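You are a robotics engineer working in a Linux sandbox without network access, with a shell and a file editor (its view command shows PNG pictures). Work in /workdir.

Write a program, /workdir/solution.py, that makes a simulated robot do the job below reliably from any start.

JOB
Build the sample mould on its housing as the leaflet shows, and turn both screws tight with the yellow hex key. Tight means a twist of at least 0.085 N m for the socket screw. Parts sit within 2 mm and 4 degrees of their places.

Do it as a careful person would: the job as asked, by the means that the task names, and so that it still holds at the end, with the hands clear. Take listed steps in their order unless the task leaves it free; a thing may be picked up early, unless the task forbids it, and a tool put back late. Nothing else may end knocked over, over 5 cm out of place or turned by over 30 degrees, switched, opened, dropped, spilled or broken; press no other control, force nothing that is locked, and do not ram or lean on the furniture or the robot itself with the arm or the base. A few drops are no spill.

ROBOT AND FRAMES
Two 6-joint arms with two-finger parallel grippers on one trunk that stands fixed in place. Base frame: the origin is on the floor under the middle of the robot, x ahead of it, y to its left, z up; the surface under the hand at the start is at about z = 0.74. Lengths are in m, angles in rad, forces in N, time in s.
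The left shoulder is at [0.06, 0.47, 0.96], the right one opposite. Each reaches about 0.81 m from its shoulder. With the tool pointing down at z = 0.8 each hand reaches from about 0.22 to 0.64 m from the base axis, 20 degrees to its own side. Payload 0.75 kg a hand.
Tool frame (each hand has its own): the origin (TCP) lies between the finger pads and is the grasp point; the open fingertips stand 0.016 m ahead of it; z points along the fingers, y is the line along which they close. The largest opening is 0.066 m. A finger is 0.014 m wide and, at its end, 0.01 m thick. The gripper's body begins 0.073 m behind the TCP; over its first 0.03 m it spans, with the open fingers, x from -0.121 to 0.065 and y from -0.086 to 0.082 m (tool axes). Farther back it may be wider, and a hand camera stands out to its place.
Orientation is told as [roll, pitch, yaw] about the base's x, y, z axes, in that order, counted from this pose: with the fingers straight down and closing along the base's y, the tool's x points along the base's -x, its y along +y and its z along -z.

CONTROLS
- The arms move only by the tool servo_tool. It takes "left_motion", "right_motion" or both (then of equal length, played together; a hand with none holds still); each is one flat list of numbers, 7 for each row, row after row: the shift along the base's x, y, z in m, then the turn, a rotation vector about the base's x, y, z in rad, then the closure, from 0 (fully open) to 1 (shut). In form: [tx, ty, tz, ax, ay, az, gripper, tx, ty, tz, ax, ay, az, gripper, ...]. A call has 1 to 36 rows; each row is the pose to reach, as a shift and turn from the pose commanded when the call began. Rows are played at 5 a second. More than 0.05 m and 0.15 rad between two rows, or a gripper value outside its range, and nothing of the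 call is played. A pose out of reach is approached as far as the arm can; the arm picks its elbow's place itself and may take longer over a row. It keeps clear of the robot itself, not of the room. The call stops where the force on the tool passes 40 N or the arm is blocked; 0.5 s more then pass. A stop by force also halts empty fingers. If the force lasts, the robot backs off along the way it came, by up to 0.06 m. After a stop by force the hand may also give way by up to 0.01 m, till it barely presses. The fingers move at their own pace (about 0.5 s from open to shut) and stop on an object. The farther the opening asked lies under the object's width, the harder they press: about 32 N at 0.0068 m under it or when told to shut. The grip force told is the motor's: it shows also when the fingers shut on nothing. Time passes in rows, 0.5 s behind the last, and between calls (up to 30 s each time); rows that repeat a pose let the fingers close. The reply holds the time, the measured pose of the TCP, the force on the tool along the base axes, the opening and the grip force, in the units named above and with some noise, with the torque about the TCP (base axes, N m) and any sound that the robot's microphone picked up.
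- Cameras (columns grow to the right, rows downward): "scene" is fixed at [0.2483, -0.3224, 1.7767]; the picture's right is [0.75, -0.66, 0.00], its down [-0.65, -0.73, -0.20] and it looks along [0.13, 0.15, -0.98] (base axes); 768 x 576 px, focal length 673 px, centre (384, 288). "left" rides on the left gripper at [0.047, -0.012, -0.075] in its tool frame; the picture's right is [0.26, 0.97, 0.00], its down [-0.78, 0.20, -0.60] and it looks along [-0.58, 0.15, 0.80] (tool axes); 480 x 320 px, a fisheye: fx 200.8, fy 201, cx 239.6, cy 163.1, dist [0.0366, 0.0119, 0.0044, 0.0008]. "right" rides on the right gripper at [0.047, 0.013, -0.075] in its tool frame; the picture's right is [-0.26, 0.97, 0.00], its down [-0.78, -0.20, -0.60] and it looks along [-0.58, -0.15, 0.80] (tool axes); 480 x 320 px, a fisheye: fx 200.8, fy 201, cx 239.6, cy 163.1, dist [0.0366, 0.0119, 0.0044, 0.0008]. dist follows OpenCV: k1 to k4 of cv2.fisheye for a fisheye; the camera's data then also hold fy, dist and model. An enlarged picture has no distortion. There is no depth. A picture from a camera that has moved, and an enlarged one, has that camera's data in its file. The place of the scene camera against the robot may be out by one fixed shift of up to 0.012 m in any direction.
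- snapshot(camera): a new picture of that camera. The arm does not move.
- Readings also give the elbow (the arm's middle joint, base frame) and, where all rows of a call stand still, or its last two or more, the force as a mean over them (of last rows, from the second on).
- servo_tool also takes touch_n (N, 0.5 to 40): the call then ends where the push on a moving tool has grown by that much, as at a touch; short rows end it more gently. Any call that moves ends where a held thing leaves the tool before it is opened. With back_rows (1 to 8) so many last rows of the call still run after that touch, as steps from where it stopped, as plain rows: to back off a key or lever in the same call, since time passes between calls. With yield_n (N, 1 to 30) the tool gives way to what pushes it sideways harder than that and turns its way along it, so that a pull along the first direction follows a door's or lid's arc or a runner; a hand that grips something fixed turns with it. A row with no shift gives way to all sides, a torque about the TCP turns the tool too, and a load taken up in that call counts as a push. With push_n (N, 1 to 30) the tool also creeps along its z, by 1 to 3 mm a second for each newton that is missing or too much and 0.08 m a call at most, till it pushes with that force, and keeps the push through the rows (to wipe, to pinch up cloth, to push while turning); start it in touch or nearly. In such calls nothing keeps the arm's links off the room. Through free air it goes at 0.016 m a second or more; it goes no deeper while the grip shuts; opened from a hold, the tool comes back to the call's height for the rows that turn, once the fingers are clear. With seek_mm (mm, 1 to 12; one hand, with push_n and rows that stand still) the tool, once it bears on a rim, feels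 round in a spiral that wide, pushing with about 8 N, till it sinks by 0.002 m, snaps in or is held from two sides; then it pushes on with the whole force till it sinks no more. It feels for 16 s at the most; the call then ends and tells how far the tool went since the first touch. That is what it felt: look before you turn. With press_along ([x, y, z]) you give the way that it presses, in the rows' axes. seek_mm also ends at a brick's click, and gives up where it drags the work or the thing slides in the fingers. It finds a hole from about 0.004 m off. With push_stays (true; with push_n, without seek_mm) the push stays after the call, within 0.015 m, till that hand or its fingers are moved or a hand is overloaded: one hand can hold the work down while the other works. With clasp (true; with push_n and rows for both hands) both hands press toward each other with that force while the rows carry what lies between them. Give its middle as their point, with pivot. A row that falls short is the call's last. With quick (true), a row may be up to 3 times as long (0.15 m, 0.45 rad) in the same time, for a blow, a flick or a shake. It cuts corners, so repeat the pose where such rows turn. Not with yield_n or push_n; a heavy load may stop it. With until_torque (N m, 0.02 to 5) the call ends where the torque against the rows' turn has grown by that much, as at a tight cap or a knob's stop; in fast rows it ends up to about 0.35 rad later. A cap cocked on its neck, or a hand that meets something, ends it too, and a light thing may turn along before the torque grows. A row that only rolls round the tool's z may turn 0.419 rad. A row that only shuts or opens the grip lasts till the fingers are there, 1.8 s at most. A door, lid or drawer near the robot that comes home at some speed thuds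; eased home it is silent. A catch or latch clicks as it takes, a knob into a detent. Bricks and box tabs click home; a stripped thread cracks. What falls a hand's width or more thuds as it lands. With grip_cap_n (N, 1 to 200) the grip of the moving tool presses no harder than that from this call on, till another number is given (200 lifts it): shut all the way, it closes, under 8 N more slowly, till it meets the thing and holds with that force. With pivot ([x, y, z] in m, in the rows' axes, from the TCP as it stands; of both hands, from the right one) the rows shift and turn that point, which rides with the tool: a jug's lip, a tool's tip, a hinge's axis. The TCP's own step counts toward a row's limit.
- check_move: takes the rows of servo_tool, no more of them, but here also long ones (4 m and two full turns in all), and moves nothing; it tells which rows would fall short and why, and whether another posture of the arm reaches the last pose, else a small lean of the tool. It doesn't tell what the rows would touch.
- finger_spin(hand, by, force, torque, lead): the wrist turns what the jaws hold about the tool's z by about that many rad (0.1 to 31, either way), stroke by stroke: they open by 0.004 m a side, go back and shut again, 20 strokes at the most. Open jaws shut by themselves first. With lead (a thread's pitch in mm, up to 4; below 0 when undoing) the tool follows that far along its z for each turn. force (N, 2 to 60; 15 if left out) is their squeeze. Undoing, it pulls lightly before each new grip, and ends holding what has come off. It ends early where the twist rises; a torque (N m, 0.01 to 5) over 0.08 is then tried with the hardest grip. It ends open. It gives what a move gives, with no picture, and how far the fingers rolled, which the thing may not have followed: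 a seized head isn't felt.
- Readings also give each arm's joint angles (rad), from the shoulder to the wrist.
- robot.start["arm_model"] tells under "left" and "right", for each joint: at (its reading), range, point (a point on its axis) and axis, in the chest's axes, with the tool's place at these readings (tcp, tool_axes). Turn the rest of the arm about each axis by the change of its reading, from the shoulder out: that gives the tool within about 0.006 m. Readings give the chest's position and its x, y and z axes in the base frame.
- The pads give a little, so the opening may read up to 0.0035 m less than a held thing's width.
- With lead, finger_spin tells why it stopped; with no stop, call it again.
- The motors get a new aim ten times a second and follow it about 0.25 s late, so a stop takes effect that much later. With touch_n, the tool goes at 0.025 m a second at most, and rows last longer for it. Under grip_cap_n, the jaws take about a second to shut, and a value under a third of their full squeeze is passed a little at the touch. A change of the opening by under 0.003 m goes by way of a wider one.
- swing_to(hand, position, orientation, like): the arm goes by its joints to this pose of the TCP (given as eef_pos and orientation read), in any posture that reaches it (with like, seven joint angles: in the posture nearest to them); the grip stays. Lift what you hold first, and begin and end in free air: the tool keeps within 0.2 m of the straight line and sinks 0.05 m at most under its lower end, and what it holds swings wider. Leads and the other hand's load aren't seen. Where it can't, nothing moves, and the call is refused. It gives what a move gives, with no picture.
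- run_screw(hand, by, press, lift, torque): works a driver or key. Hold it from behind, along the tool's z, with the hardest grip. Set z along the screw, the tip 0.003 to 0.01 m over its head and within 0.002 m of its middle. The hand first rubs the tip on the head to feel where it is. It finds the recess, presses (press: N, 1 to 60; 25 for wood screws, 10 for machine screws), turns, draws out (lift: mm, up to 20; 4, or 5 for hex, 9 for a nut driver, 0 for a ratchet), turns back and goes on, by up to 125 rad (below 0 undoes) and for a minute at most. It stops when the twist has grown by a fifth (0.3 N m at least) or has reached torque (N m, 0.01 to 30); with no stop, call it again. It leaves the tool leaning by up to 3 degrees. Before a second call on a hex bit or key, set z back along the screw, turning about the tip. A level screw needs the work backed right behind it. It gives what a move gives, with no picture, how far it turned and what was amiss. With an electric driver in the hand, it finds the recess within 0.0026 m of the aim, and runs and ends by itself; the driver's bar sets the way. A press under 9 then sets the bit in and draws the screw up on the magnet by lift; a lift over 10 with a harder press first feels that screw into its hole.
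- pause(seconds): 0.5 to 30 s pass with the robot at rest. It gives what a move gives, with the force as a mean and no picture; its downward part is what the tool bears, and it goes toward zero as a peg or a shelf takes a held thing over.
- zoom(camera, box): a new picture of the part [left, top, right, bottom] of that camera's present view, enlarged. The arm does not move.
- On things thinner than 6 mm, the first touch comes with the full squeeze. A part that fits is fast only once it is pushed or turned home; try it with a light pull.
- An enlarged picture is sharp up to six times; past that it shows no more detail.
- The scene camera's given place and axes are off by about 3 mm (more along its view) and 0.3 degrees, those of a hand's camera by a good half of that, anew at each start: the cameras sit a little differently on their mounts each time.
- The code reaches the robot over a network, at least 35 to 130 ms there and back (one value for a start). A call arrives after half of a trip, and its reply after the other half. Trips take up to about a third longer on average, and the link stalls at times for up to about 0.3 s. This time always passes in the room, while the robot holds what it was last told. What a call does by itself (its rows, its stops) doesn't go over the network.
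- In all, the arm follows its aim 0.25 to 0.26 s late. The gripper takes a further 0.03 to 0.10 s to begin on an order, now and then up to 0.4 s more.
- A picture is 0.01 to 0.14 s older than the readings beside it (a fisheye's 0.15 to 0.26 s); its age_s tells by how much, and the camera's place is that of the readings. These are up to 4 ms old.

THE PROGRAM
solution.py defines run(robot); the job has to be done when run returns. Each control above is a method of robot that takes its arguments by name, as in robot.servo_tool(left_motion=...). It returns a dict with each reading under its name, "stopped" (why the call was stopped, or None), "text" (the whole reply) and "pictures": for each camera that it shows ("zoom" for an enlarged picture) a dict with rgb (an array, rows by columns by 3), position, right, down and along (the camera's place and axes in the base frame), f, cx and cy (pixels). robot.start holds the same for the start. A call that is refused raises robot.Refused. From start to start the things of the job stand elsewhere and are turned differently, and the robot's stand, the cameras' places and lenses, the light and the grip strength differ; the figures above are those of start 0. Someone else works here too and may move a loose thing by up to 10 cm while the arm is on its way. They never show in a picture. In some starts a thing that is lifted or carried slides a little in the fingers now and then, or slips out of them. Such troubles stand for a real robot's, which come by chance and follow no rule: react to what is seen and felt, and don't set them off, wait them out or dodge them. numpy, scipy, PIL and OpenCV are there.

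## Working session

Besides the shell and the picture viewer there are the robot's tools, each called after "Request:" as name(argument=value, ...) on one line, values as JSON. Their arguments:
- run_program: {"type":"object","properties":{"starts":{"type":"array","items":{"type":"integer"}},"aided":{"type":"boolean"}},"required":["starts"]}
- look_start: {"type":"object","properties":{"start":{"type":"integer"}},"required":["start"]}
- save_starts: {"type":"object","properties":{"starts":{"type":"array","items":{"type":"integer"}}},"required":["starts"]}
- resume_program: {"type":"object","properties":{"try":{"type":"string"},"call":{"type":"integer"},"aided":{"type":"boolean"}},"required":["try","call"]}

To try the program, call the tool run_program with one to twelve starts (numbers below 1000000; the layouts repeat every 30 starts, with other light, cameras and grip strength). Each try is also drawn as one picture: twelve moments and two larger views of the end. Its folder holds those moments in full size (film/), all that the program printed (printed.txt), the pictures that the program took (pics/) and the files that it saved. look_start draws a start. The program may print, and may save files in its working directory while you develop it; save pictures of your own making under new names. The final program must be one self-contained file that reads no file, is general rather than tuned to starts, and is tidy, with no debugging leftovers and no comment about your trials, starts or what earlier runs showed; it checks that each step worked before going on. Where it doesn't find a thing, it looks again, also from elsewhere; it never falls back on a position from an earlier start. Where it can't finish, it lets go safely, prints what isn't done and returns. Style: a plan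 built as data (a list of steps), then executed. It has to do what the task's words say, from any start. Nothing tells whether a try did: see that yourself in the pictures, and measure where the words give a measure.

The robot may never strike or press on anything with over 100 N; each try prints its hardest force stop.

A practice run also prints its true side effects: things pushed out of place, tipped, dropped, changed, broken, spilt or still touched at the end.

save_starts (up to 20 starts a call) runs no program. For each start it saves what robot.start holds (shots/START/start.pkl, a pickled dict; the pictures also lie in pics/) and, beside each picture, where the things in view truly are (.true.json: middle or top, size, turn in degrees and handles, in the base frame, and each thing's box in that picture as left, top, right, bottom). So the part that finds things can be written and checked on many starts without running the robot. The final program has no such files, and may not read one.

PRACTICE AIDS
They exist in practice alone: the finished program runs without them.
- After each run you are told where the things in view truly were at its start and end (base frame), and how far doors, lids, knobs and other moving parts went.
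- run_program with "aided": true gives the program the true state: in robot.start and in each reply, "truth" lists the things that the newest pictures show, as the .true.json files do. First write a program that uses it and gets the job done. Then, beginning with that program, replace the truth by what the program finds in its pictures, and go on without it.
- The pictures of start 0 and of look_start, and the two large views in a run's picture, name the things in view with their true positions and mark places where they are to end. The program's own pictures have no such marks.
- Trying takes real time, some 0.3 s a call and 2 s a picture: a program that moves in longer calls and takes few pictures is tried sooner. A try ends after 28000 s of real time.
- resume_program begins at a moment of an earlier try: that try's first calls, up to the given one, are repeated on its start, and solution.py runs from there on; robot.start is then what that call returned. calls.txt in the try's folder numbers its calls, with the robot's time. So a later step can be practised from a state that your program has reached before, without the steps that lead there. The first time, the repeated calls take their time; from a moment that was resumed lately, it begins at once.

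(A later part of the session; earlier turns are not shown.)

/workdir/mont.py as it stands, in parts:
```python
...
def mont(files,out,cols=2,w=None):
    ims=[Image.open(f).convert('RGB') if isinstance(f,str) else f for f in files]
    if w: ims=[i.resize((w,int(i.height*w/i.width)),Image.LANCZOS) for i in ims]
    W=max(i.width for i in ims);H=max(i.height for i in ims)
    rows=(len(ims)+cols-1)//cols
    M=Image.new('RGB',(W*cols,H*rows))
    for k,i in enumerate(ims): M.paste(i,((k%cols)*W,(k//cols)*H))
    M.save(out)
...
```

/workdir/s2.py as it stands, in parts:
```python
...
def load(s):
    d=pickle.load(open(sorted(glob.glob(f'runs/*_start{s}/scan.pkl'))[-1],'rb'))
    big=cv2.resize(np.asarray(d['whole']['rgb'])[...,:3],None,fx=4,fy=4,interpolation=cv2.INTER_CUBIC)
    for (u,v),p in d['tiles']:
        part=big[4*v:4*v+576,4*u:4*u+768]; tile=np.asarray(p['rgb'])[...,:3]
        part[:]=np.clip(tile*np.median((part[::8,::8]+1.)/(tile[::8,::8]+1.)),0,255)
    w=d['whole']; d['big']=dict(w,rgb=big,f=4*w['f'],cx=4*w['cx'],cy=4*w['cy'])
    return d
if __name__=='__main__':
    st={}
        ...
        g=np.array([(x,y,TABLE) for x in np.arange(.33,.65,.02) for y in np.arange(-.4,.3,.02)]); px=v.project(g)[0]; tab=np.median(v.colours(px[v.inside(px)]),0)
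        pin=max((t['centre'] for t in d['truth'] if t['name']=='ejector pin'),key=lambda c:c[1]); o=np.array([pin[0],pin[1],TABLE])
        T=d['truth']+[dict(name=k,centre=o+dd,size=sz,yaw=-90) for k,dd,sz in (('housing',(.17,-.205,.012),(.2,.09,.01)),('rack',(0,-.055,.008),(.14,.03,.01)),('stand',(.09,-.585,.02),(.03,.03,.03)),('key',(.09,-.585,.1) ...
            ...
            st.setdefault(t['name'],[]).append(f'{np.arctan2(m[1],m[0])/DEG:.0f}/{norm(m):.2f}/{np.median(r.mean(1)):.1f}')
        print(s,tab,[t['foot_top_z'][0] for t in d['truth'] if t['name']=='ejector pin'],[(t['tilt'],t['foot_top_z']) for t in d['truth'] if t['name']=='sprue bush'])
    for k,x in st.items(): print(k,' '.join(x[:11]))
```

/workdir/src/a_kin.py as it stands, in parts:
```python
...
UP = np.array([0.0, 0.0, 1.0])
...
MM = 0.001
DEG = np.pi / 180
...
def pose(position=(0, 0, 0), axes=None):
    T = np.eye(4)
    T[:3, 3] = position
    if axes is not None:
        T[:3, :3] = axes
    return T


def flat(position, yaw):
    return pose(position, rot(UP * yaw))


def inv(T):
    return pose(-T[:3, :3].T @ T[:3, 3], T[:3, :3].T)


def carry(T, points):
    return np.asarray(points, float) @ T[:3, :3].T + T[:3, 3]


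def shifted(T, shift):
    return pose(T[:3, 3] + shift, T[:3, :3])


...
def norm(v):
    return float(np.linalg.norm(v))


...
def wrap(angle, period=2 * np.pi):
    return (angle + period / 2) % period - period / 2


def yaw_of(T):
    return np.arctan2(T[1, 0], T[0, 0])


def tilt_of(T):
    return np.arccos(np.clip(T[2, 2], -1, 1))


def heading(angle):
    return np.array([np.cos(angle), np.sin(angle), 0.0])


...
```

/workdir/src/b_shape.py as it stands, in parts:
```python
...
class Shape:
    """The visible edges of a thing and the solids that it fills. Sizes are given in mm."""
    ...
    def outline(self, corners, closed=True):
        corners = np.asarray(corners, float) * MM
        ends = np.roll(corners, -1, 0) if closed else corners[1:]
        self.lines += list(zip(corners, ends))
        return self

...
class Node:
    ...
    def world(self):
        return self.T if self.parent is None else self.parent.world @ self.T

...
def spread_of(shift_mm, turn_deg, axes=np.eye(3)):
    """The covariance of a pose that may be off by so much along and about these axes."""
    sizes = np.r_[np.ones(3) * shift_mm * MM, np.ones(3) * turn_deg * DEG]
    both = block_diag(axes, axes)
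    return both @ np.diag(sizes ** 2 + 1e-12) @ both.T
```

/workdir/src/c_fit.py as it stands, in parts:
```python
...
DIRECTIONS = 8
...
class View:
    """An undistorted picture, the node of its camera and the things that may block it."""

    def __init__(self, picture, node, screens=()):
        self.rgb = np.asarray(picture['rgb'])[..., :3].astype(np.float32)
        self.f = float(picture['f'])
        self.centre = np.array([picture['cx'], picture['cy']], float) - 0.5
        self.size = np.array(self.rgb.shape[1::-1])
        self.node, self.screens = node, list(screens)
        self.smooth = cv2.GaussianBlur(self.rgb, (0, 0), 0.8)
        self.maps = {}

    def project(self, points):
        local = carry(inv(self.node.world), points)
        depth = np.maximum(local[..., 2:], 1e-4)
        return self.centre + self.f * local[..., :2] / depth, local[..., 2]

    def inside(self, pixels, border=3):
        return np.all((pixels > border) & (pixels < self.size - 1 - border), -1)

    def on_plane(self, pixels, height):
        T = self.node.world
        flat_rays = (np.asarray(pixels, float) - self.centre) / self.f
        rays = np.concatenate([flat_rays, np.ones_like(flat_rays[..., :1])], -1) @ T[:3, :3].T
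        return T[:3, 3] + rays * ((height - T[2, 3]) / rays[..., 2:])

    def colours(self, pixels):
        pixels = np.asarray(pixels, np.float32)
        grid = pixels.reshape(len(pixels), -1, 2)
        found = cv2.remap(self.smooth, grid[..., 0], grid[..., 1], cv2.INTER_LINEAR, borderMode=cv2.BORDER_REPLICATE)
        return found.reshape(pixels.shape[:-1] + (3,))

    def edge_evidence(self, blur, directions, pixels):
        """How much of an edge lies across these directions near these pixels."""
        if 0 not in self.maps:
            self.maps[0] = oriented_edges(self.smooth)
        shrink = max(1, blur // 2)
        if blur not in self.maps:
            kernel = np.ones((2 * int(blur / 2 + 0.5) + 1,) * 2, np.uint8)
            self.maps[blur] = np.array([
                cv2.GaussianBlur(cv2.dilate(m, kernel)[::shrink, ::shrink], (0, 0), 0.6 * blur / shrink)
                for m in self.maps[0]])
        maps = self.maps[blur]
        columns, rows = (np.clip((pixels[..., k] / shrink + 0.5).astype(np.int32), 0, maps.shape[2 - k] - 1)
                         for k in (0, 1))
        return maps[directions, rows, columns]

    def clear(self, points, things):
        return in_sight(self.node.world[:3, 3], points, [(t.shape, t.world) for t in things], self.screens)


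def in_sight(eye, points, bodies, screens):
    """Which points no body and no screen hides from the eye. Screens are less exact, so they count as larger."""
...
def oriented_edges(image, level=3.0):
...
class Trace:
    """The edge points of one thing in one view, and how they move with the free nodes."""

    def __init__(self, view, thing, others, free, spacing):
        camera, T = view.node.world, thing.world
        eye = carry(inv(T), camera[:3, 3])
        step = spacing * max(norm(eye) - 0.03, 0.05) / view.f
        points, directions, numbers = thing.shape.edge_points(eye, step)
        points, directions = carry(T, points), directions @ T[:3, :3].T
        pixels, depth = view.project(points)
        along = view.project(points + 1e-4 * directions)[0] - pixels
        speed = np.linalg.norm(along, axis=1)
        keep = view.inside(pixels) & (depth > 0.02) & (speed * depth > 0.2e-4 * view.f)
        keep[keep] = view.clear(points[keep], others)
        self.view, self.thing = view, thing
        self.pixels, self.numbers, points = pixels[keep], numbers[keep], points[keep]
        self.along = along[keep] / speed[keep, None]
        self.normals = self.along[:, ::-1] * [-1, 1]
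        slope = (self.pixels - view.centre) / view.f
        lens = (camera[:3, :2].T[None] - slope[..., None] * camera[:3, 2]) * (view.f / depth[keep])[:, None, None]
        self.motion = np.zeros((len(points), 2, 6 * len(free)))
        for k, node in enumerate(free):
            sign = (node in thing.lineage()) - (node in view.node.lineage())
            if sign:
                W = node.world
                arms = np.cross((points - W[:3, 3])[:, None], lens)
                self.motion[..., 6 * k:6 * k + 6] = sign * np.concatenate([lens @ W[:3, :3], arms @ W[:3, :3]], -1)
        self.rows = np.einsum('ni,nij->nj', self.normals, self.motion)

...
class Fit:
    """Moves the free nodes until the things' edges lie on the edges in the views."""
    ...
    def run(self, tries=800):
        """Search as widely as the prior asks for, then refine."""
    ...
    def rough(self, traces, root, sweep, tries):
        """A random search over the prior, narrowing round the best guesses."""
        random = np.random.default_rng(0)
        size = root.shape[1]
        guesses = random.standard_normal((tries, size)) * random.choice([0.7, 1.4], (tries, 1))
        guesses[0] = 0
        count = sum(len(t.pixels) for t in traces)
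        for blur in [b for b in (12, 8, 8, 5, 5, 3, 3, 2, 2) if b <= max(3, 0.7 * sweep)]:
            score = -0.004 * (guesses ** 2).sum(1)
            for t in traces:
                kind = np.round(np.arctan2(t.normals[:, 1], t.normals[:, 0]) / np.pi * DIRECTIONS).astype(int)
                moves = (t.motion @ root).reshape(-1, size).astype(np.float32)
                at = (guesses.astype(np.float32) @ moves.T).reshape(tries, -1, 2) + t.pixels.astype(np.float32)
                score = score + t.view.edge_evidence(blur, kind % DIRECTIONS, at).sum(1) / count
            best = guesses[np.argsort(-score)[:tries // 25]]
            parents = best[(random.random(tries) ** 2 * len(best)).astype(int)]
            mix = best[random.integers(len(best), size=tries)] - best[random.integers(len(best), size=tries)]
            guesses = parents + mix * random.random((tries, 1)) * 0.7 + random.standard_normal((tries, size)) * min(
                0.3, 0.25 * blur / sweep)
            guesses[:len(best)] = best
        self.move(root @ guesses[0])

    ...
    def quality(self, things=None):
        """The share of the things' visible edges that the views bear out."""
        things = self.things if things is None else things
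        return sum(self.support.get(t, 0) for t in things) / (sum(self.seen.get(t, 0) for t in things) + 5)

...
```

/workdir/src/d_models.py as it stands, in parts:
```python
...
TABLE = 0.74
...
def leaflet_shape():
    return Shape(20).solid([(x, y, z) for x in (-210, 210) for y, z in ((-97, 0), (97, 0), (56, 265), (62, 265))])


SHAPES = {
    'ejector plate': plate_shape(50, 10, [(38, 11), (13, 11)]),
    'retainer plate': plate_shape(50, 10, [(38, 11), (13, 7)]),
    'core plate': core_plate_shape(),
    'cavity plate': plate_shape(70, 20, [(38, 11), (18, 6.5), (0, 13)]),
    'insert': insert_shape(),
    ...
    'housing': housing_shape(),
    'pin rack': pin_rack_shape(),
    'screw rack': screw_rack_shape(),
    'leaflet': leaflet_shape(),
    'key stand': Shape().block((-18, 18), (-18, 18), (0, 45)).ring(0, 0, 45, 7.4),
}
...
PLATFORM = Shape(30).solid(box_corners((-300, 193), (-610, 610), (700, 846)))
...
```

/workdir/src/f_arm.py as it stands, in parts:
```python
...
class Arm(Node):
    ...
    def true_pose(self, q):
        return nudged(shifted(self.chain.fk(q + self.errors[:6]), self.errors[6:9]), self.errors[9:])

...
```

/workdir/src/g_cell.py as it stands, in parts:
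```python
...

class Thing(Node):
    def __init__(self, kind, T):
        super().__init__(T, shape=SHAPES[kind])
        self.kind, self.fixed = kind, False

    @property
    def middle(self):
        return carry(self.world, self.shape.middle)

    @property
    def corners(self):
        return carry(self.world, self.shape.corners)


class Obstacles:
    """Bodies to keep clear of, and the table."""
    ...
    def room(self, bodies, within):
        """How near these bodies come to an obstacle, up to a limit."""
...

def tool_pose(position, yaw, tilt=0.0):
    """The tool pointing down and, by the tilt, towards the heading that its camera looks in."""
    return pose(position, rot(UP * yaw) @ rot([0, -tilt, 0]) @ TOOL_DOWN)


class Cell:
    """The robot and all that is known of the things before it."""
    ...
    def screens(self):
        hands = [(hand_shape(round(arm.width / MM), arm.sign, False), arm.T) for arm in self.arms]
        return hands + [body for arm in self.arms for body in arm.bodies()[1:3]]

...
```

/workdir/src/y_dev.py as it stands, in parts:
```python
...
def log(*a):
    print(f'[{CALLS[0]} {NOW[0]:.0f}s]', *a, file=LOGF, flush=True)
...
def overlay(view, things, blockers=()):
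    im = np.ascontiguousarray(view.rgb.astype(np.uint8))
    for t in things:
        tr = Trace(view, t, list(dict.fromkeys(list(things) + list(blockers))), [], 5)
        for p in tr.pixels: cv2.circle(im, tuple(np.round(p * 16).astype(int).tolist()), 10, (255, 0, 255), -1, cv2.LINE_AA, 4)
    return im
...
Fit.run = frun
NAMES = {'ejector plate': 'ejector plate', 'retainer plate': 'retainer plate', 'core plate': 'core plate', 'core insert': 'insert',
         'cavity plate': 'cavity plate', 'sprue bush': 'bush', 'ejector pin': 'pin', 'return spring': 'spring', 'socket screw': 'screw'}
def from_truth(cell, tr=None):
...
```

```bash
cd /workdir && python3 - <<'E'
import re
p='src/c_fit.py'; s=open(p).read()
s=s.replace('''    def __init__(self, picture, node, screens=()):
        self.rgb = np.asarray(picture['rgb'])[..., :3].astype(np.float32)
        self.f = float(picture['f'])
        self.centre = np.array([picture['cx'], picture['cy']], float) - 0.5
        self.size = np.array(self.rgb.shape[1::-1])
        self.node, self.screens = node, list(screens)
        self.smooth = cv2.GaussianBlur(self.rgb, (0, 0), 0.8)
        self.maps = {}
''','''    def __init__(self, picture, node, screens=()):
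        self.rgb = np.asarray(picture['rgb'])[..., :3]
        self.f = float(picture['f'])
        self.centre = np.array([picture['cx'], picture['cy']], float) - 0.5
        self.size = np.array(self.rgb.shape[1::-1])
        self.node, self.screens = node, list(screens)
        self.maps = {}

    @cached_property
    def smooth(self):
        return cv2.GaussianBlur(self.rgb.astype(np.float32), (0, 0), 0.8)

    def part(self, low, high, scale=1.0):
        """The view between two corners, at another scale."""
        low = np.clip(low, 0, self.size - 16).astype(int)
        high = np.clip(high, low + 16, self.size).astype(int)
        rgb = cv2.resize(self.rgb[low[1]:high[1], low[0]:high[0]], None, fx=scale, fy=scale, interpolation=cv2.INTER_AREA)
        cx, cy = (self.centre + 0.5 - low) * scale
        return View(dict(rgb=rgb, f=self.f * scale, cx=cx, cy=cy), self.node, self.screens)

    def around(self, points, margin):
        pixels = self.project(points)[0]
        return self.part(pixels.min(0) - margin, pixels.max(0) + margin)
''')
s=s.replace('''        self.pixels, self.numbers, points = pixels[keep], numbers[keep], points[keep]
        self.along = along[keep] / speed[keep, None]
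        self.normals = self.along[:, ::-1] * [-1, 1]
''','''        self.pixels, self.numbers, points = pixels[keep], numbers[keep], points[keep]
        self.points, self.along = points, along[keep] / speed[keep, None]
        self.normals = self.along[:, ::-1] * [-1, 1]
        self.directions = np.round(np.arctan2(*self.normals.T[::-1]) / np.pi * DIRECTIONS).astype(int) % DIRECTIONS
''')
s=s.replace('''                kind = np.round(np.arctan2(t.normals[:, 1], t.normals[:, 0]) / np.pi * DIRECTIONS).astype(int)
''','').replace("kind % DIRECTIONS, at)","t.directions, at)")
open(p,'w').write(s)
p='src/d_models.py'; s=open(p).read()
s=s.replace('''    return Shape(20).solid([(x, y, z) for x in (-210, 210) for y, z in ((-97, 0), (97, 0), (56, 265), (62, 265))])''',
'''    shape = Shape(20).outline([(-210, -97, 1), (210, -97, 1), (210, 56, 265), (-210, 56, 265)])
    return shape.solid([(x, y, z) for x in (-210, 210) for y, z in ((-97, 1), (97, 0), (56, 265), (62, 265))])''')
open(p,'w').write(s)
# move Thing/Obstacles to their own file
p='src/g_cell.py'; s=open(p).read()
a=s.index('class Thing'); b=s.index('def tool_pose')
open('src/d_things.py','w').write('\n\n'+s[a:b].rstrip()+'\n')
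open(p,'w').write(s[:a]+s[b:])
E
cat > src/e_search.py <<'E'


# ---------------------------------------------------------------- searching a picture for things

# How many there are, their hue in degrees (or 'dark' or 'grey'), their turns of symmetry, and whether they tip over.
Sort = namedtuple('Sort', 'count colour folds tips')
SORTS = {
    'housing': Sort(1, 'grey', 2, False), 'leaflet': Sort(1, None, 1, False), 'pin rack': Sort(1, 'dark', 1, False),
    'screw rack': Sort(1, 'dark', 1, False), 'key stand': Sort(1, 'dark', 4, False),
    'cavity plate': Sort(1, -149, 2, False), 'retainer plate': Sort(1, 6, 2, False), 'ejector plate': Sort(1, 140, 2, False),
    'core plate': Sort(1, 'grey', 2, False), 'key': Sort(1, 54, 2, True), 'insert': Sort(1, 38, 2, False),
    'bush': Sort(1, 'grey', 2, True), 'spring': Sort(2, 53, 12, True), 'pin': Sort(2, 'grey', 12, True),
    'screw': Sort(2, 'grey', 12, True),
}
FURNITURE = ('housing', 'leaflet', 'pin rack', 'screw rack', 'key stand')
BERTHS = {'pin': ('pin rack', [(-55, 0, 4), (-18, 0, 4)]), 'key': ('key stand', [(0, 0, 4)])}


@lru_cache(None)
def attitudes_of(kind):
    """The ways in which a thing rests on a level surface, upright first."""
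    shape, sort = SHAPES[kind], SORTS[kind]
    planes = ConvexHull(shape.corners).equations
    heights = -(planes[:, :3] @ shape.middle + planes[:, 3])
    attitudes = [np.eye(4)]
    for normal, height in zip(planes[:, :3], heights) if sort.tips else ():
        stable = (planes[:, :3] @ normal * height <= heights + 1e-6).all()
        if stable and normal[2] < 0.9 and all(abs(normal[2] + T[2, 2]) > 0.06 for T in attitudes):
            R = Rotation.align_vectors([-UP], [normal])[0].as_matrix()
            attitudes.append(pose(UP * height - R @ shape.middle, R))
    return attitudes


class Search:
    """Tries a thing's edges and colour at every spot of the table that a view shows, and fits the best guesses."""

    def __init__(self, view, area):
        self.view, self.area = view, area
        self.eye = view.node.world[:3, 3]
        spots = self.grid(0.01)
        pixels, depths = view.project(spots)
        self.coarse = view.part(pixels.min(0) - 0.15 * view.f, pixels.max(0) + 0.15 * view.f,
                                min(1.0, 1400 * np.median(depths) / view.f))
        self.scale = self.coarse.f / np.median(depths)
        spots = spots[view.clear(spots, [])] if view.clear(spots, []).any() else spots
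        table = np.median(self.coarse.colours(self.coarse.project(spots)[0]), 0)
        red, green, blue = np.moveaxis(np.log((self.coarse.smooth + 10) / (table + 10)), -1, 0)
        self.tint, self.light = red - (green + blue) / 2 + 0.866j * (green - blue), (red + green + blue) / 3

    def grid(self, step):
        (x0, x1), (y0, y1) = self.area
        spots = np.stack(np.meshgrid(np.arange(x0, x1, step), np.arange(y0, y1, step), TABLE), -1).reshape(-1, 3)
        return spots[self.view.inside(self.view.project(spots)[0])]

    def lookup(self, image, pixels):
        at = np.clip(pixels + 0.5, 0, self.coarse.size - 1).astype(np.int32)
        return image[at[..., 1], at[..., 0]]

    def likeness(self, colour):
        """How well each pixel has this colour."""
        strength = np.abs(self.tint)
        if colour is None:
            return np.ones_like(strength)
        if colour in ('grey', 'dark'):
            return np.clip(2 - strength / 0.15, 0, 1) * (np.clip(-self.light / 0.35, 0, 1) if colour == 'dark' else 1)
        astray = np.abs(wrap(np.angle(self.tint) - colour * DEG)) / DEG
        return np.clip(strength / 0.25, 0, 1) * np.clip(2 - astray / 10, 0, 1)

    def uncovered(self, things):
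        """The pixels that no known thing and no screen fills."""
        free = np.ones(self.coarse.size[::-1], np.uint8)
        for shape, T in [(t.shape, t.world) for t in things] + self.view.screens:
            for solid in shape.solids:
                pixels, depths = self.coarse.project(carry(T, solid.corners))
                if depths.min() > 0.005:
                    cv2.fillConvexPoly(free, cv2.convexHull(pixels.astype(np.int32)), 0)
        return cv2.erode(free, np.ones((5, 5), np.uint8)).astype(np.float32)

    def shifted_pixels(self, points, shifts):
        R = self.coarse.node.world[:3, :3]
        local = ((points - self.eye) @ R).astype(np.float32) + (shifts @ R).astype(np.float32)[:, None]
        return np.float32(self.coarse.centre) + np.float32(self.coarse.f) * local[..., :2] / local[..., 2:]

    def guesses(self, kind, spots, attitudes, free, likeness, step):
        """The score of the thing at these spots, in these attitudes and at every heading."""
        shape, sort, found = SHAPES[kind], SORTS[kind], []
        body = max(shape.solids, key=lambda solid: np.prod(np.ptp(solid.corners, axis=0)))
        inner = 0.7 * body.corners + 0.3 * body.middle
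        blur = int(np.clip(round(0.8 * step * self.scale), 2, 12))
        cells = np.floor(self.coarse.project(spots)[0] / self.coarse.f / 0.25) @ [1, 100]
        for attitude in attitudes:
            folds = sort.folds if attitude is attitudes_of(kind)[0] else 1
            count = 1 if folds == 12 else int(np.clip(2 * np.pi * shape.radius / step / 1.6, 12, 90) / folds)
            for yaw, cell in product(np.arange(count) * 2 * np.pi / folds / count, np.unique(cells)):
                here = spots[cells == cell]
                probe = Thing(kind, flat(np.median(here, 0), yaw) @ attitude)
                shifts = here - np.median(here, 0)
                tint = self.lookup(likeness, self.shifted_pixels(carry(probe.T, inner), shifts)).mean(1)
                shifts, tint = shifts[tint > 0.1], tint[tint > 0.1]
                if len(shifts):
                    trace = Trace(self.coarse, probe, [probe], [], max(4, shape.radius * self.scale / 4), True)
                    pixels = self.shifted_pixels(trace.points, shifts)
                    edges = self.coarse.edge_evidence(blur, trace.directions, pixels)
                    edges -= 0.5 * self.coarse.edge_evidence(blur, (trace.directions + DIRECTIONS // 2) % DIRECTIONS, pixels)
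                    counted = self.lookup(free, pixels) * self.coarse.inside(pixels)
                    scores = ((edges - 0.15) * counted).sum(1) / (len(trace.points) + 1) + 0.3 * tint
                    found += [(scores[k], tint[k], shifted(probe.T, shifts[k])) for k in np.argsort(-scores)[:12]]
        return sorted(found, key=lambda guess: -guess[0])

    def refine(self, kind, T, known, step):
        """Fit one guess; return its worth, by the edges that the view bears out, and its pose."""
        probe, tipped = Thing(kind, T), tilt_of(T) > 0.05
        spread = spread_of((step / MM, step / MM, 0.1 + tipped), (0.1 + 4 * tipped, 0.1 + 4 * tipped, 0)) + spread_of(
            0, (0, 0, min(step / probe.shape.radius / DEG, 12)))
        back = block_diag(T[:3, :3].T, T[:3, :3].T)
        view = self.view.around(probe.corners, 3 * step * self.view.f / norm(probe.middle - self.eye))
        fit = Fit([view], [probe], [probe], back @ spread @ back.T, known).run(200)
        inside = Obstacles([(t.shape, t.world) for t in known], 0).room([(probe.shape, probe.T)], 0.001) < -2.5 * MM
        return fit.quality(), fit.seen.get(probe, 0), inside, probe.T
E
python3 - <<'E'
p='/workdir/src/c_fit.py'; s=open(p).read()
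s=s.replace("def __init__(self, view, thing, others, free, spacing):","def __init__(self, view, thing, others, free, spacing, whole=False):")
s=s.replace('''        keep = view.inside(pixels) & (depth > 0.02) & (speed * depth > 0.2e-4 * view.f)
        keep[keep] = view.clear(points[keep], others)
''','''        keep = (whole | view.inside(pixels)) & (depth > 0.02) & (speed * depth > 0.2e-4 * view.f)
        keep[keep] = in_sight(camera[:3, 3], points[keep], [(t.shape, t.world) for t in others], () if whole else view.screens)
''')
open(p,'w').write(s)
E
cat > s3.py <<'E'
from s2 import *
for k in SORTS: print(k,[round(tilt_of(T)/DEG) for T in attitudes_of(k)],round(SHAPES[k].radius*1e3))
E
OMP_NUM_THREADS=1 python3 s3.py
```

```text
housing [0] 121
leaflet [0] 267
pin rack [0] 73
screw rack [0] 87
key stand [0] 34
cavity plate [0] 75
retainer plate [0] 56
ejector plate [0] 56
core plate [0] 75
key [0, 87, 70] 63
insert [0] 29
bush [0, 29, 122, 59, 90] 31
spring [0, 90] 18
pin [0, 92] 36
screw [0, 82] 11
```

```bash
cd /workdir && sed -i "s/if stable and normal\[2\] < 0.9 and all/if stable and (normal[2] < 0.9 or kind in ('bush', 'screw')) and all/" src/e_search.py && cat >> src/e_search.py <<'E'

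    def spots_for(self, kind, known, step, free):
        """Where a thing may stand, each lot with its attitudes, the pixels that count, and a doubt."""
        attitudes, everywhere = attitudes_of(kind), np.ones_like(free)
        rack, places = BERTHS.get(kind, (None, None))
        for thing in known:
            if thing.kind == rack:
                yield carry(thing.world, np.array(places) * MM), attitudes[:1], everywhere, -0.1
        spots, reach = self.grid(step), max(3, int(0.8 * SHAPES[kind].radius * self.scale))
        busy = cv2.blur(self.coarse.edges.max(0) * free, (2 * reach + 1, 2 * reach + 1))
        busy = self.lookup(busy, self.coarse.project(spots + SHAPES[kind].middle * UP)[0]) * reach
        yield spots[busy > 0.5], attitudes, free, 0.0
        tops = []
        for thing in known if SHAPES[kind].radius < 0.04 else ():
            for solid in thing.shape.solids if thing.kind != 'leaflet' and tilt_of(thing.world) < 0.1 else ():
                local = carry(inv(thing.world), spots) * [1, 1, 0] + UP * solid.corners[:, 2].max()
                tops.append(carry(thing.world, local[(local @ solid.planes[:, :3].T + solid.planes[:, 3]).max(1) < 1e-4]))
        if tops:
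            yield np.vstack(tops), attitudes, everywhere, 0.15

    def find(self, kind, known):
        """The likeliest pose of one more thing of this kind and its worth."""
        step = np.clip(SHAPES[kind].radius / 9, 0.002, 0.012)
        free, likeness, options = self.uncovered(known), self.likeness(SORTS[kind].colour), []
        for spots, attitudes, counted, doubt in self.spots_for(kind, known, step, free):
            tried = []
            for score, tint, T in self.guesses(kind, spots, attitudes, counted, likeness, step):
                corners = carry(T, SHAPES[kind].corners)
                outline = np.r_[corners.min(0), corners.max(0), T[2, 2] * 0.1, np.cos(yaw_of(T) * SORTS[kind].folds) * 0.02]
                if len(tried) < 8 and all(np.abs(outline - other).max() > 2.5 * step for other in tried):
                    tried.append(outline)
                    options.append((score, tint, doubt) + self.refine(kind, T, known, step))
        return options
E
python3 - <<'E'
p='/workdir/src/c_fit.py'; s=open(p).read()
s=s.replace('''        if 0 not in self.maps:
            self.maps[0] = oriented_edges(self.smooth)
''','').replace("for m in self.maps[0]])","for m in self.edges])")
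s=s.replace('''    def part(self, low''','''    @cached_property
    def edges(self):
        return oriented_edges(self.smooth)

    def part(self, low''')
open(p,'w').write(s)
E
cat > s3.py <<'E'
from s2 import *
NAMES = {'ejector plate': 'ejector plate', 'retainer plate': 'retainer plate', 'core plate': 'core plate', 'core insert': 'insert',
         'cavity plate': 'cavity plate', 'sprue bush': 'bush', 'ejector pin': 'pin', 'return spring': 'spring', 'socket screw': 'screw'}
class R: pass
def setup(s):
    d=load(s); r=R(); r.start=d['start']; cell=Cell(r)
    for arm,q in zip(cell.arms,d['q']): arm.q=q; arm.T=arm.true_pose(q)
    view=View(d['big'],cell.scene,cell.screens()+[(PLATFORM,np.eye(4))])
    pin=max((t['centre'] for t in d['truth'] if t['name']=='ejector pin'),key=lambda c:c[1]); o=np.array([pin[0],pin[1],TABLE])
    tr=[(NAMES[t['name']],np.array(t['centre']),t['tilt']) for t in d['truth'] if t['name'] in NAMES]
    tr+=[(k,o+dd,0) for k,dd in (('housing',(.17,-.205,.05)),('pin rack',(0,-.055,.01)),('screw rack',(-.015,-.475,.01)),('key stand',(.09,-.585,.02)),('key',(.09,-.585,.056)))]
    return cell,view,tr
if __name__=='__main__':
  for s in map(int,sys.argv[1:]):
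    cell,view,tr=setup(s); t0=time.process_time(); se=Search(view,((.18,.95),(-.7,.6))); known=[]
    print('==',s)
    for kind,sort in SORTS.items():
        for n in range(sort.count):
            t0=time.process_time(); op=se.find(kind,known)
            def err(o): return min([norm((carry(o[-1],SHAPES[kind].middle)-c)[:2]) for k,c,_ in tr if k==kind]+[.999])*1e3
            rank={id(o):k for k,o in enumerate(op)}
            op=[o for o in op if not o[5]]
            op.sort(key=lambda o:-(o[3]+.3*o[1]-o[2]))
            show=op[:1]+[o for o in op[1:] if abs(err(o)-err(op[0]))>8 or abs(tilt_of(o[-1])-tilt_of(op[0][-1]))>.2][:2]
            print(f'{kind[:9]:9} {time.process_time()-t0:4.1f}s',' | '.join(f'#{rank[id(o)]} s{o[0]:.2f} c{o[1]:.1f} d{o[2]} Q{o[3]:.2f}/{o[4]} e{err(o):.0f} t{tilt_of(o[-1])/DEG:.0f}' for o in show))
            if op and op[0][3]>.35: known.append(Thing(kind,op[0][-1]))
    overlay(view,known,scale=1).save(f'v/f{s}.jpg')
E
OMP_NUM_THREADS=1 python3 s3.py 34 > /tmp/a.txt & OMP_NUM_THREADS=1 python3 s3.py 163; wait; cat /tmp/a.txt
```

```text
== 163
housing    8.2s #0 s0.57 c1.0 d0.0 Q0.65/977 e3 t0 | #5 s0.49 c1.0 d0.0 Q0.32/748 e425 t0 | #7 s0.48 c1.0 d0.0 Q0.29/757 e408 t0
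leaflet    7.9s #4 s0.86 c1.0 d0.0 Q0.92/81 e999 t0
pin rack   5.4s #0 s0.63 c1.0 d0.0 Q0.76/394 e5 t0 | #2 s0.54 c1.0 d0.0 Q0.54/517 e428 t0 | #7 s0.42 c1.0 d0.0 Q0.52/520 e433 t0
screw rac  4.1s #0 s0.53 c1.0 d0.0 Q0.68/422 e5 t0 | #3 s0.43 c1.0 d0.0 Q0.53/394 e18 t0 | #7 s0.42 c1.0 d0.0 Q0.38/331 e96 t0
key stand  2.7s #6 s0.50 c0.6 d0.0 Q0.55/191 e5 t0 | #12 s0.62 c1.0 d0.15 Q0.47/232 e173 t0 | #10 s0.63 c1.0 d0.15 Q0.42/232 e161 t0
cavity pl  1.3s #0 s0.69 c1.0 d0.0 Q0.78/463 e5 t1 | #3 s0.50 c0.8 d0.0 Q0.47/250 e951 t0 | #2 s0.50 c0.9 d0.0 Q0.41/269 e838 t0
retainer   1.2s #4 s0.28 c0.2 d0.0 Q0.45/200 e500 t0 | #2 s0.31 c0.5 d0.0 Q0.33/238 e446 t0 | #0 s0.34 c0.3 d0.0 Q0.37/241 e427 t0
ejector p  0.8s 
core plat  3.7s #3 s0.53 c1.0 d0.0 Q0.32/371 e304 t0 | #4 s0.53 c1.0 d0.0 Q0.30/364 e319 t0 | #7 s0.52 c1.0 d0.0 Q0.27/481 e383 t0
key        4.2s #2 s0.50 c1.0 d0.0 Q0.38/212 e78 t72 | #3 s0.47 c1.0 d0.0 Q0.29/238 e36 t73 | #6 s0.42 c1.0 d0.0 Q0.22/231 e65 t72
insert     4.3s #0 s0.74 c0.8 d0.0 Q0.75/236 e6 t0 | #3 s0.47 c1.0 d0.0 Q0.30/160 e749 t0 | #8 s0.56 c0.9 d0.15 Q0.46/145 e864 t0
bush      118.4s #4 s0.86 c1.0 d0.0 Q0.76/299 e210 t63 | #1 s0.91 c1.0 d0.0 Q0.67/261 e172 t120 | #7 s0.85 c1.0 d0.0 Q0.62/312 e113 t120
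spring    14.6s #0 s0.99 c1.0 d0.0 Q0.80/134 e2 t0 | #2 s0.75 c1.0 d0.0 Q0.68/137 e5 t93 | #1 s0.86 c1.0 d0.0 Q0.67/137 e4 t87
spring    12.6s #15 s0.48 c1.0 d0.15 Q0.54/141 e408 t77 | #7 s0.41 c0.1 d0.0 Q0.61/93 e564 t90 | #0 s0.48 c0.2 d0.0 Q0.57/107 e458 t96
pin       12.5s #9 s0.63 c1.0 d0.0 Q0.65/96 e393 t90 | #6 s0.64 c1.0 d0.0 Q0.61/92 e623 t90 | #8 s0.64 c1.0 d0.0 Q0.58/86 e518 t86
pin       12.3s #6 s0.64 c1.0 d0.0 Q0.61/92 e623 t90 | #8 s0.64 c1.0 d0.0 Q0.58/86 e518 t86 | #15 s0.61 c1.0 d0.15 Q0.72/14 e214 t0
screw     37.7s #7 s0.72 c1.0 d0.0 Q0.73/77 e444 t76 | #2 s0.76 c1.0 d0.0 Q0.70/49 e986 t79 | #0 s0.85 c1.0 d0.0 Q0.63/103 e5 t0
screw     42.1s #2 s0.76 c1.0 d0.0 Q0.70/49 e986 t79 | #6 s0.70 c1.0 d0.0 Q0.68/51 e940 t84 | #0 s0.85 c1.0 d0.0 Q0.63/103 e5 t0
== 34
housing    7.3s #0 s0.53 c1.0 d0.0 Q0.60/1155 e3 t0 | #3 s0.50 c1.0 d0.0 Q0.29/1018 e303 t0 | #2 s0.51 c1.0 d0.0 Q0.26/1052 e294 t0
leaflet    9.9s #2 s0.69 c1.0 d0.0 Q0.76/220 e999 t0
pin rack   5.3s #0 s0.64 c1.0 d0.0 Q0.66/473 e2 t0 | #1 s0.54 c1.0 d0.0 Q0.47/458 e421 t0 | #4 s0.44 c1.0 d0.0 Q0.46/366 e451 t0
screw rac  3.8s #0 s0.69 c1.0 d0.0 Q0.62/371 e6 t0 | #7 s0.41 c0.8 d0.0 Q0.58/198 e80 t0 | #1 s0.55 c1.0 d0.0 Q0.46/390 e34 t0
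key stand  2.3s #7 s0.47 c0.5 d0.0 Q0.60/207 e6 t0 | #5 s0.49 c1.0 d0.0 Q0.40/186 e579 t0 | #4 s0.50 c1.0 d0.0 Q0.35/191 e566 t0
cavity pl  1.8s #0 s0.75 c1.0 d0.0 Q0.66/484 e5 t0 | #1 s0.36 c0.5 d0.0 Q0.39/477 e41 t0 | #2 s0.36 c0.5 d0.0 Q0.39/484 e31 t0
retainer   1.3s #0 s0.79 c1.0 d0.0 Q0.76/335 e3 t0 | #6 s0.27 c0.8 d0.0 Q0.23/341 e16 t0 | #5 s0.28 c0.8 d0.0 Q0.22/336 e16 t0
ejector p  1.1s #0 s0.80 c1.0 d0.0 Q0.71/367 e0 t0 | #1 s0.42 c0.5 d0.0 Q0.40/376 e26 t0 | #4 s0.31 c0.5 d0.0 Q0.31/376 e51 t0
core plat  3.7s #1 s0.56 c1.0 d0.0 Q0.74/543 e1 t0 | #4 s0.47 c1.0 d0.0 Q0.34/558 e46 t0 | #5 s0.44 c1.0 d0.0 Q0.24/527 e203 t0
key        3.6s #2 s0.40 c1.0 d0.0 Q0.46/82 e33 t100 | #8 s0.36 c0.8 d0.0 Q0.40/210 e411 t69
insert     3.2s #0 s0.85 c1.0 d0.0 Q0.84/240 e3 t0 | #6 s0.36 c0.8 d0.0 Q0.24/248 e12 t0 | #13 s0.16 c0.4 d0.15 Q0.19/275 e371 t0
bush      104.6s #5 s0.71 c1.0 d0.0 Q0.72/287 e4 t55 | #0 s0.76 c1.0 d0.0 Q0.70/224 e13 t93 | #3 s0.72 c1.0 d0.0 Q0.68/224 e13 t93
spring    12.6s #0 s1.06 c1.0 d0.0 Q0.89/114 e4 t0 | #9 s0.79 c1.0 d0.15 Q0.71/136 e87 t88 | #11 s0.76 c1.0 d0.15 Q0.68/130 e103 t87
spring    12.0s #0 s1.04 c1.0 d0.0 Q0.85/113 e4 t0 | #10 s0.79 c1.0 d0.15 Q0.71/136 e87 t88 | #12 s0.76 c1.0 d0.15 Q0.68/130 e103 t87
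pin       17.3s #5 s0.59 c1.0 d0.0 Q0.60/75 e294 t0 | #12 s0.68 c1.0 d0.15 Q0.74/142 e2 t0 | #11 s0.72 c1.0 d0.15 Q0.70/145 e1 t0
pin       13.5s #12 s0.68 c1.0 d0.15 Q0.74/142 e2 t0 | #10 s0.73 c1.0 d0.15 Q0.70/42 e211 t0 | #7 s0.58 c1.0 d0.0 Q0.53/77 e219 t0
screw     29.5s #2 s0.84 c1.0 d0.0 Q0.64/83 e4 t171 | #0 s0.94 c1.0 d0.0 Q0.57/88 e6 t0 | #7 s0.76 c1.0 d0.0 Q0.55/74 e175 t172
screw     30.2s #13 s0.92 c1.0 d0.15 Q0.71/67 e4 t175 | #5 s0.75 c1.0 d0.0 Q0.56/74 e175 t172 | #4 s0.75 c1.0 d0.0 Q0.55/75 e175 t172
```

```bash
cd /workdir && cat > s4.py <<'E'
from s3 import *
ims=[]
for s in (132,195,92,258):
    cell,view,tr=setup(s); se=Search(view,((.18,.95),(-.7,.6)))
    op=se.find('leaflet',[]); op.sort(key=lambda o:-o[3]*o[4]); o=op[0]; th=Thing('leaflet',o[-1])
    print(s,[(round(o[0],2),round(o[3],2),o[4]) for o in op],o[-1][:3,3],yaw_of(o[-1])/DEG)
    v=view.around(th.corners,60); im=np.ascontiguousarray(v.rgb)
    for p in Trace(v,th,[th],[],5).pixels: cv2.circle(im,tuple(np.round(p).astype(int).tolist()),2,(255,0,255),-1)
    ims.append(Image.fromarray(im))
mont(ims,'v/a.png',2,800)
E
OMP_NUM_THREADS=1 python3 s4.py
```

```text
132 [(np.float32(0.78), np.float64(0.46), 240), (np.float32(0.79), np.float64(0.28), 245), (np.float32(0.79), np.float64(0.26), 239), (np.float32(0.79), np.float64(0.24), 240), (np.float32(0.81), np.float64(0.65), 81), (np.float32(0.78), np.float64(0.64), 81), (np.float32(0.79), np.float64(0.56), 81), (np.float32(0.81), np.float64(0.26), 81)] [ 0.7057 -0.0276  0.74  ] 90.00956353396639
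195 [(np.float32(0.85), np.float64(0.54), 320), (np.float32(0.89), np.float64(0.88), 77), (np.float32(0.91), np.float64(0.92), 73), (np.float32(0.84), np.float64(0.82), 80), (np.float32(0.84), np.float64(0.8), 80), (np.float32(0.82), np.float64(0.25), 239), (np.float32(0.8), np.float64(0.56), 80), (np.float32(0.84), np.float64(0.57), 74)] [ 0.753  -0.1044  0.7399] -88.98967825013092
92 [(np.float32(0.84), np.float64(0.72), 289), (np.float32(0.77), np.float64(0.27), 240), (np.float32(0.8), np.float64(0.69), 80), (np.float32(0.76), np.float64(0.63), 80), (np.float32(0.82), np.float64(0.36), 80), (np.float32(0.79), np.float64(0.29), 80), (np.float32(0.83), np.float64(0.26), 79), (np.float32(0.79), np.float64(0.25), 61)] [0.7447 0.2395 0.7399] -88.43943985500758
258 [(np.float32(0.84), np.float64(0.69), 307), (np.float32(0.77), np.float64(0.63), 160), (np.float32(0.78), np.float64(0.57), 160), (np.float32(0.85), np.float64(0.55), 121), (np.float32(0.79), np.float64(0.46), 81), (np.float32(0.77), np.float64(0.46), 81), (np.float32(0.84), np.float64(0.45), 80), (np.float32(0.77), np.float64(0.4), 80)] [ 0.8054 -0.1289  0.74  ] -91.25804764946747
```

View /workdir/v/a.png

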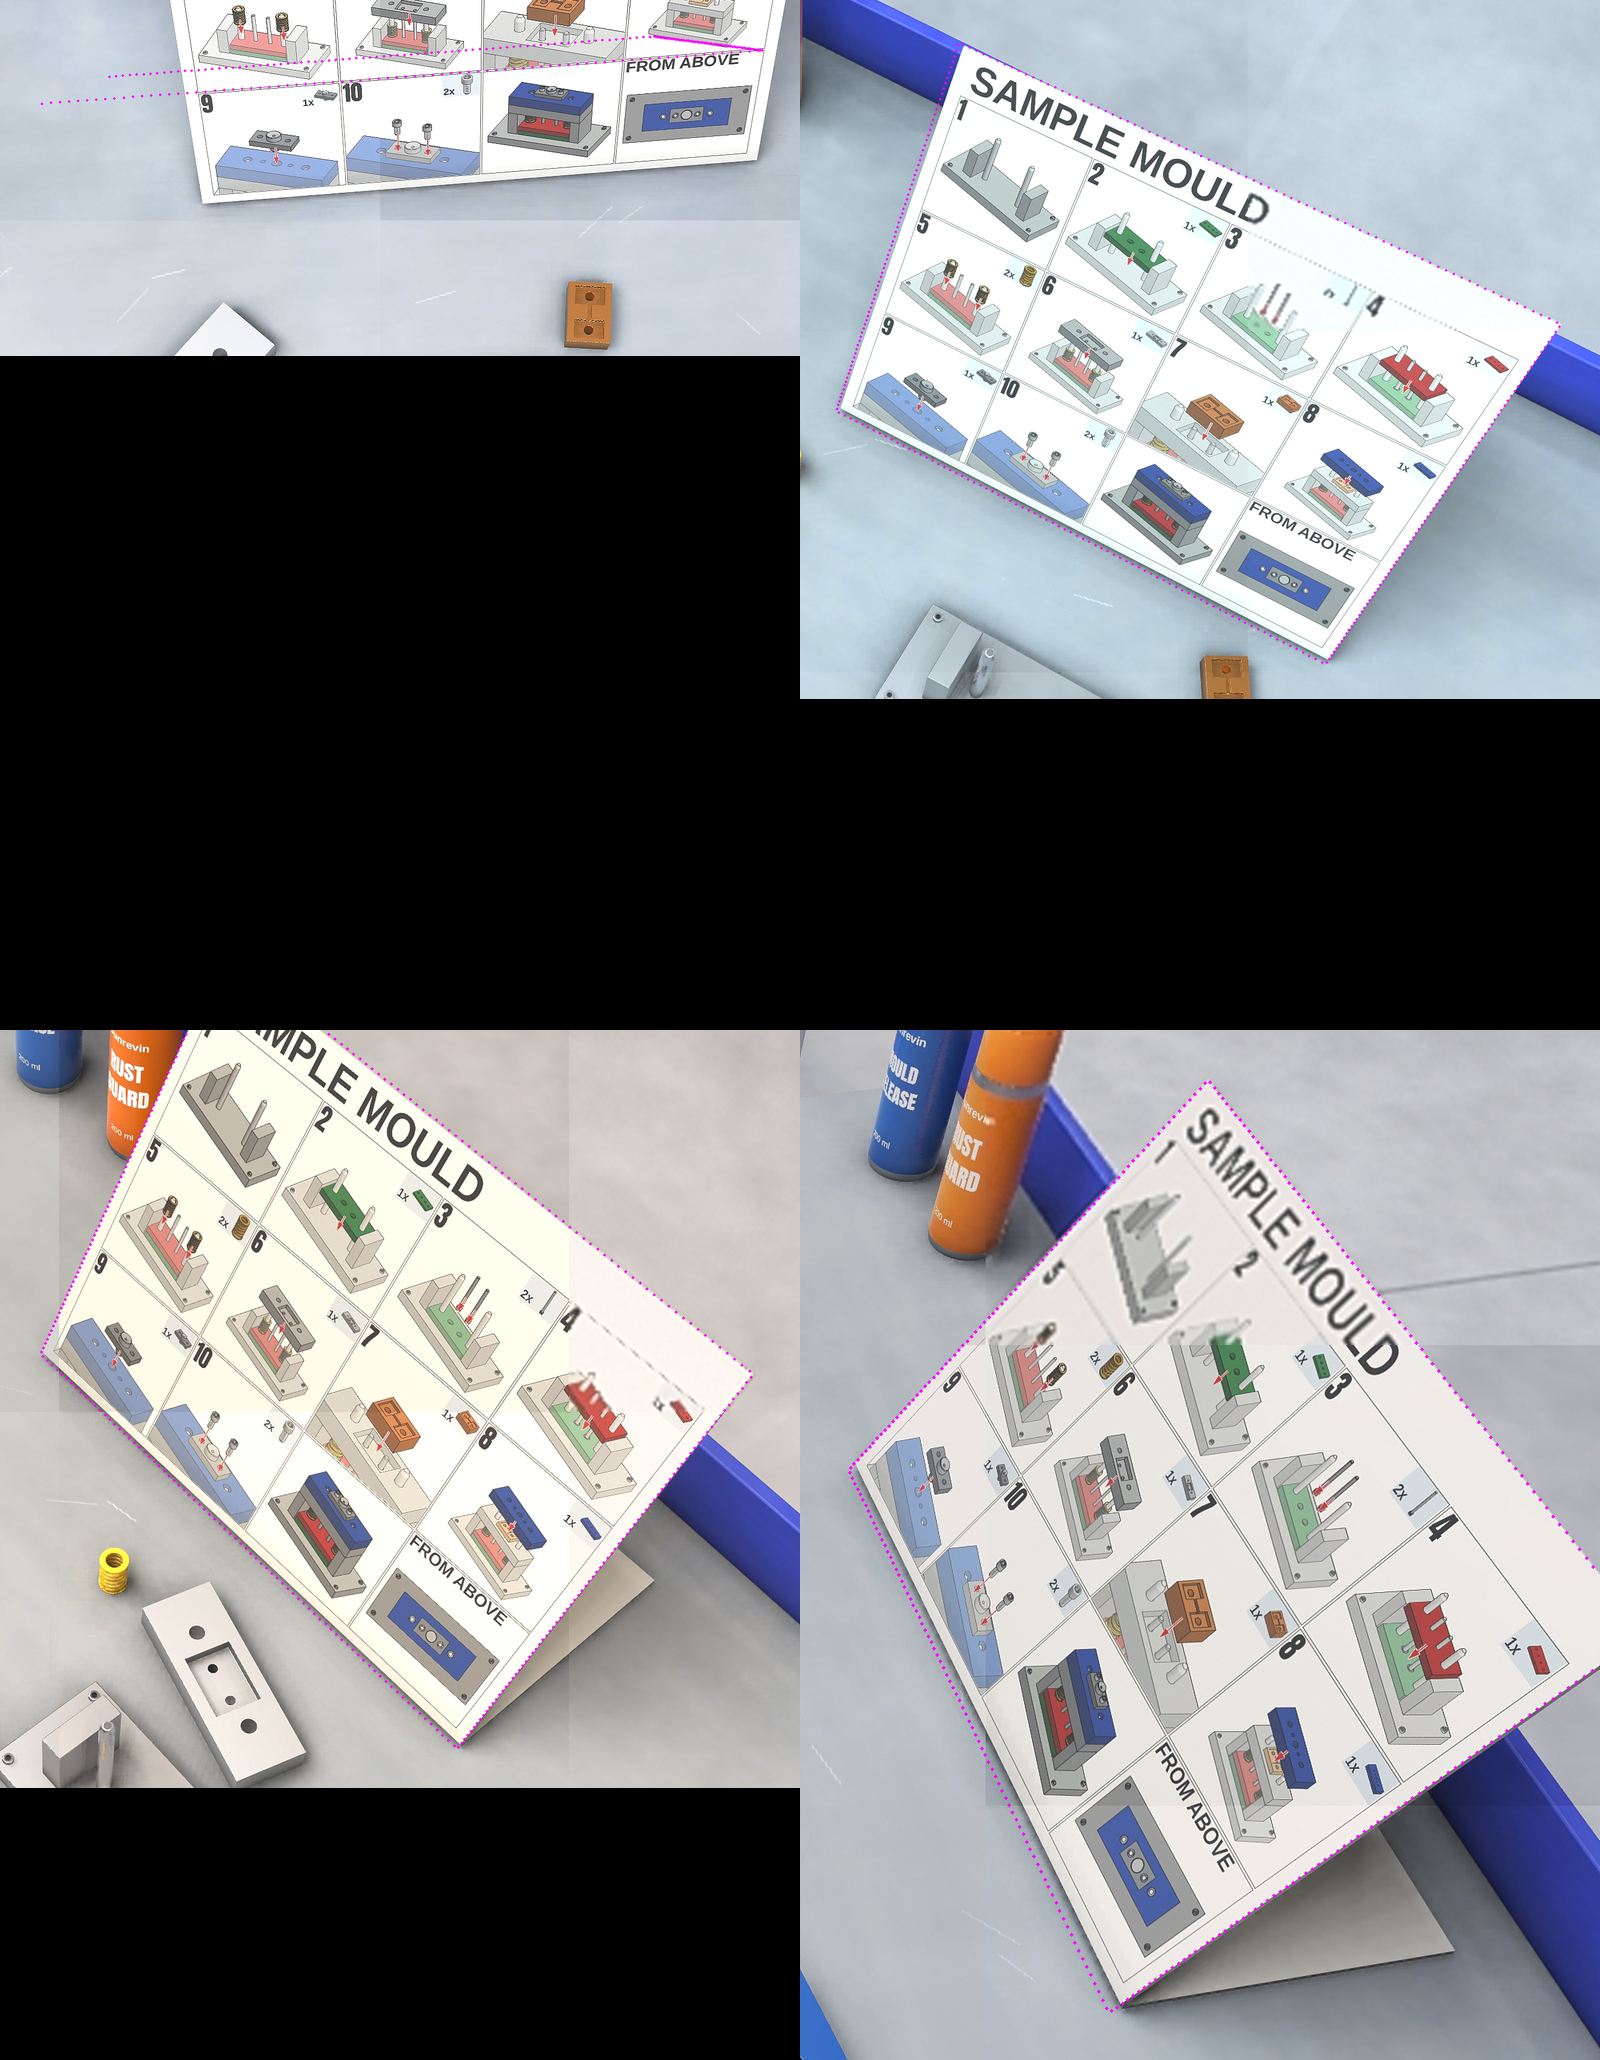

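```bash
cd /workdir && cat > s4.py <<'E'
from s3 import *
ims=[]
for s,(x,y,a) in ((195,(.753,-.1044,-88.99)),(92,(.7447,.2395,-88.44))):
    cell,view,tr=setup(s); T=flat((x,y,TABLE),a*DEG)
    u,v=np.meshgrid(np.arange(-220,220,.5),np.arange(315,-10,-.5)); w=v/305.
    P=np.stack([u,-97+153*w,1+264*w],-1)*MM
    im=view.colours(view.project(carry(T,P))[0]).astype(np.uint8).copy()
    for k in range(-200,201,50): cv2.putText(im,str(k),(2*(k+220),12),0,.4,(255,0,0)); cv2.line(im,(2*(k+220),0),(2*(k+220),25),(255,0,0))
    for k in range(0,301,50): cv2.putText(im,str(k),(0,2*(315-k)),0,.4,(255,0,0)); cv2.line(im,(0,2*(315-k)),(25,2*(315-k)),(255,0,0))
    ims.append(Image.fromarray(im))
mont(ims,'v/a.png',2)
E
OMP_NUM_THREADS=1 python3 s4.py
```

```text
(no output)
```

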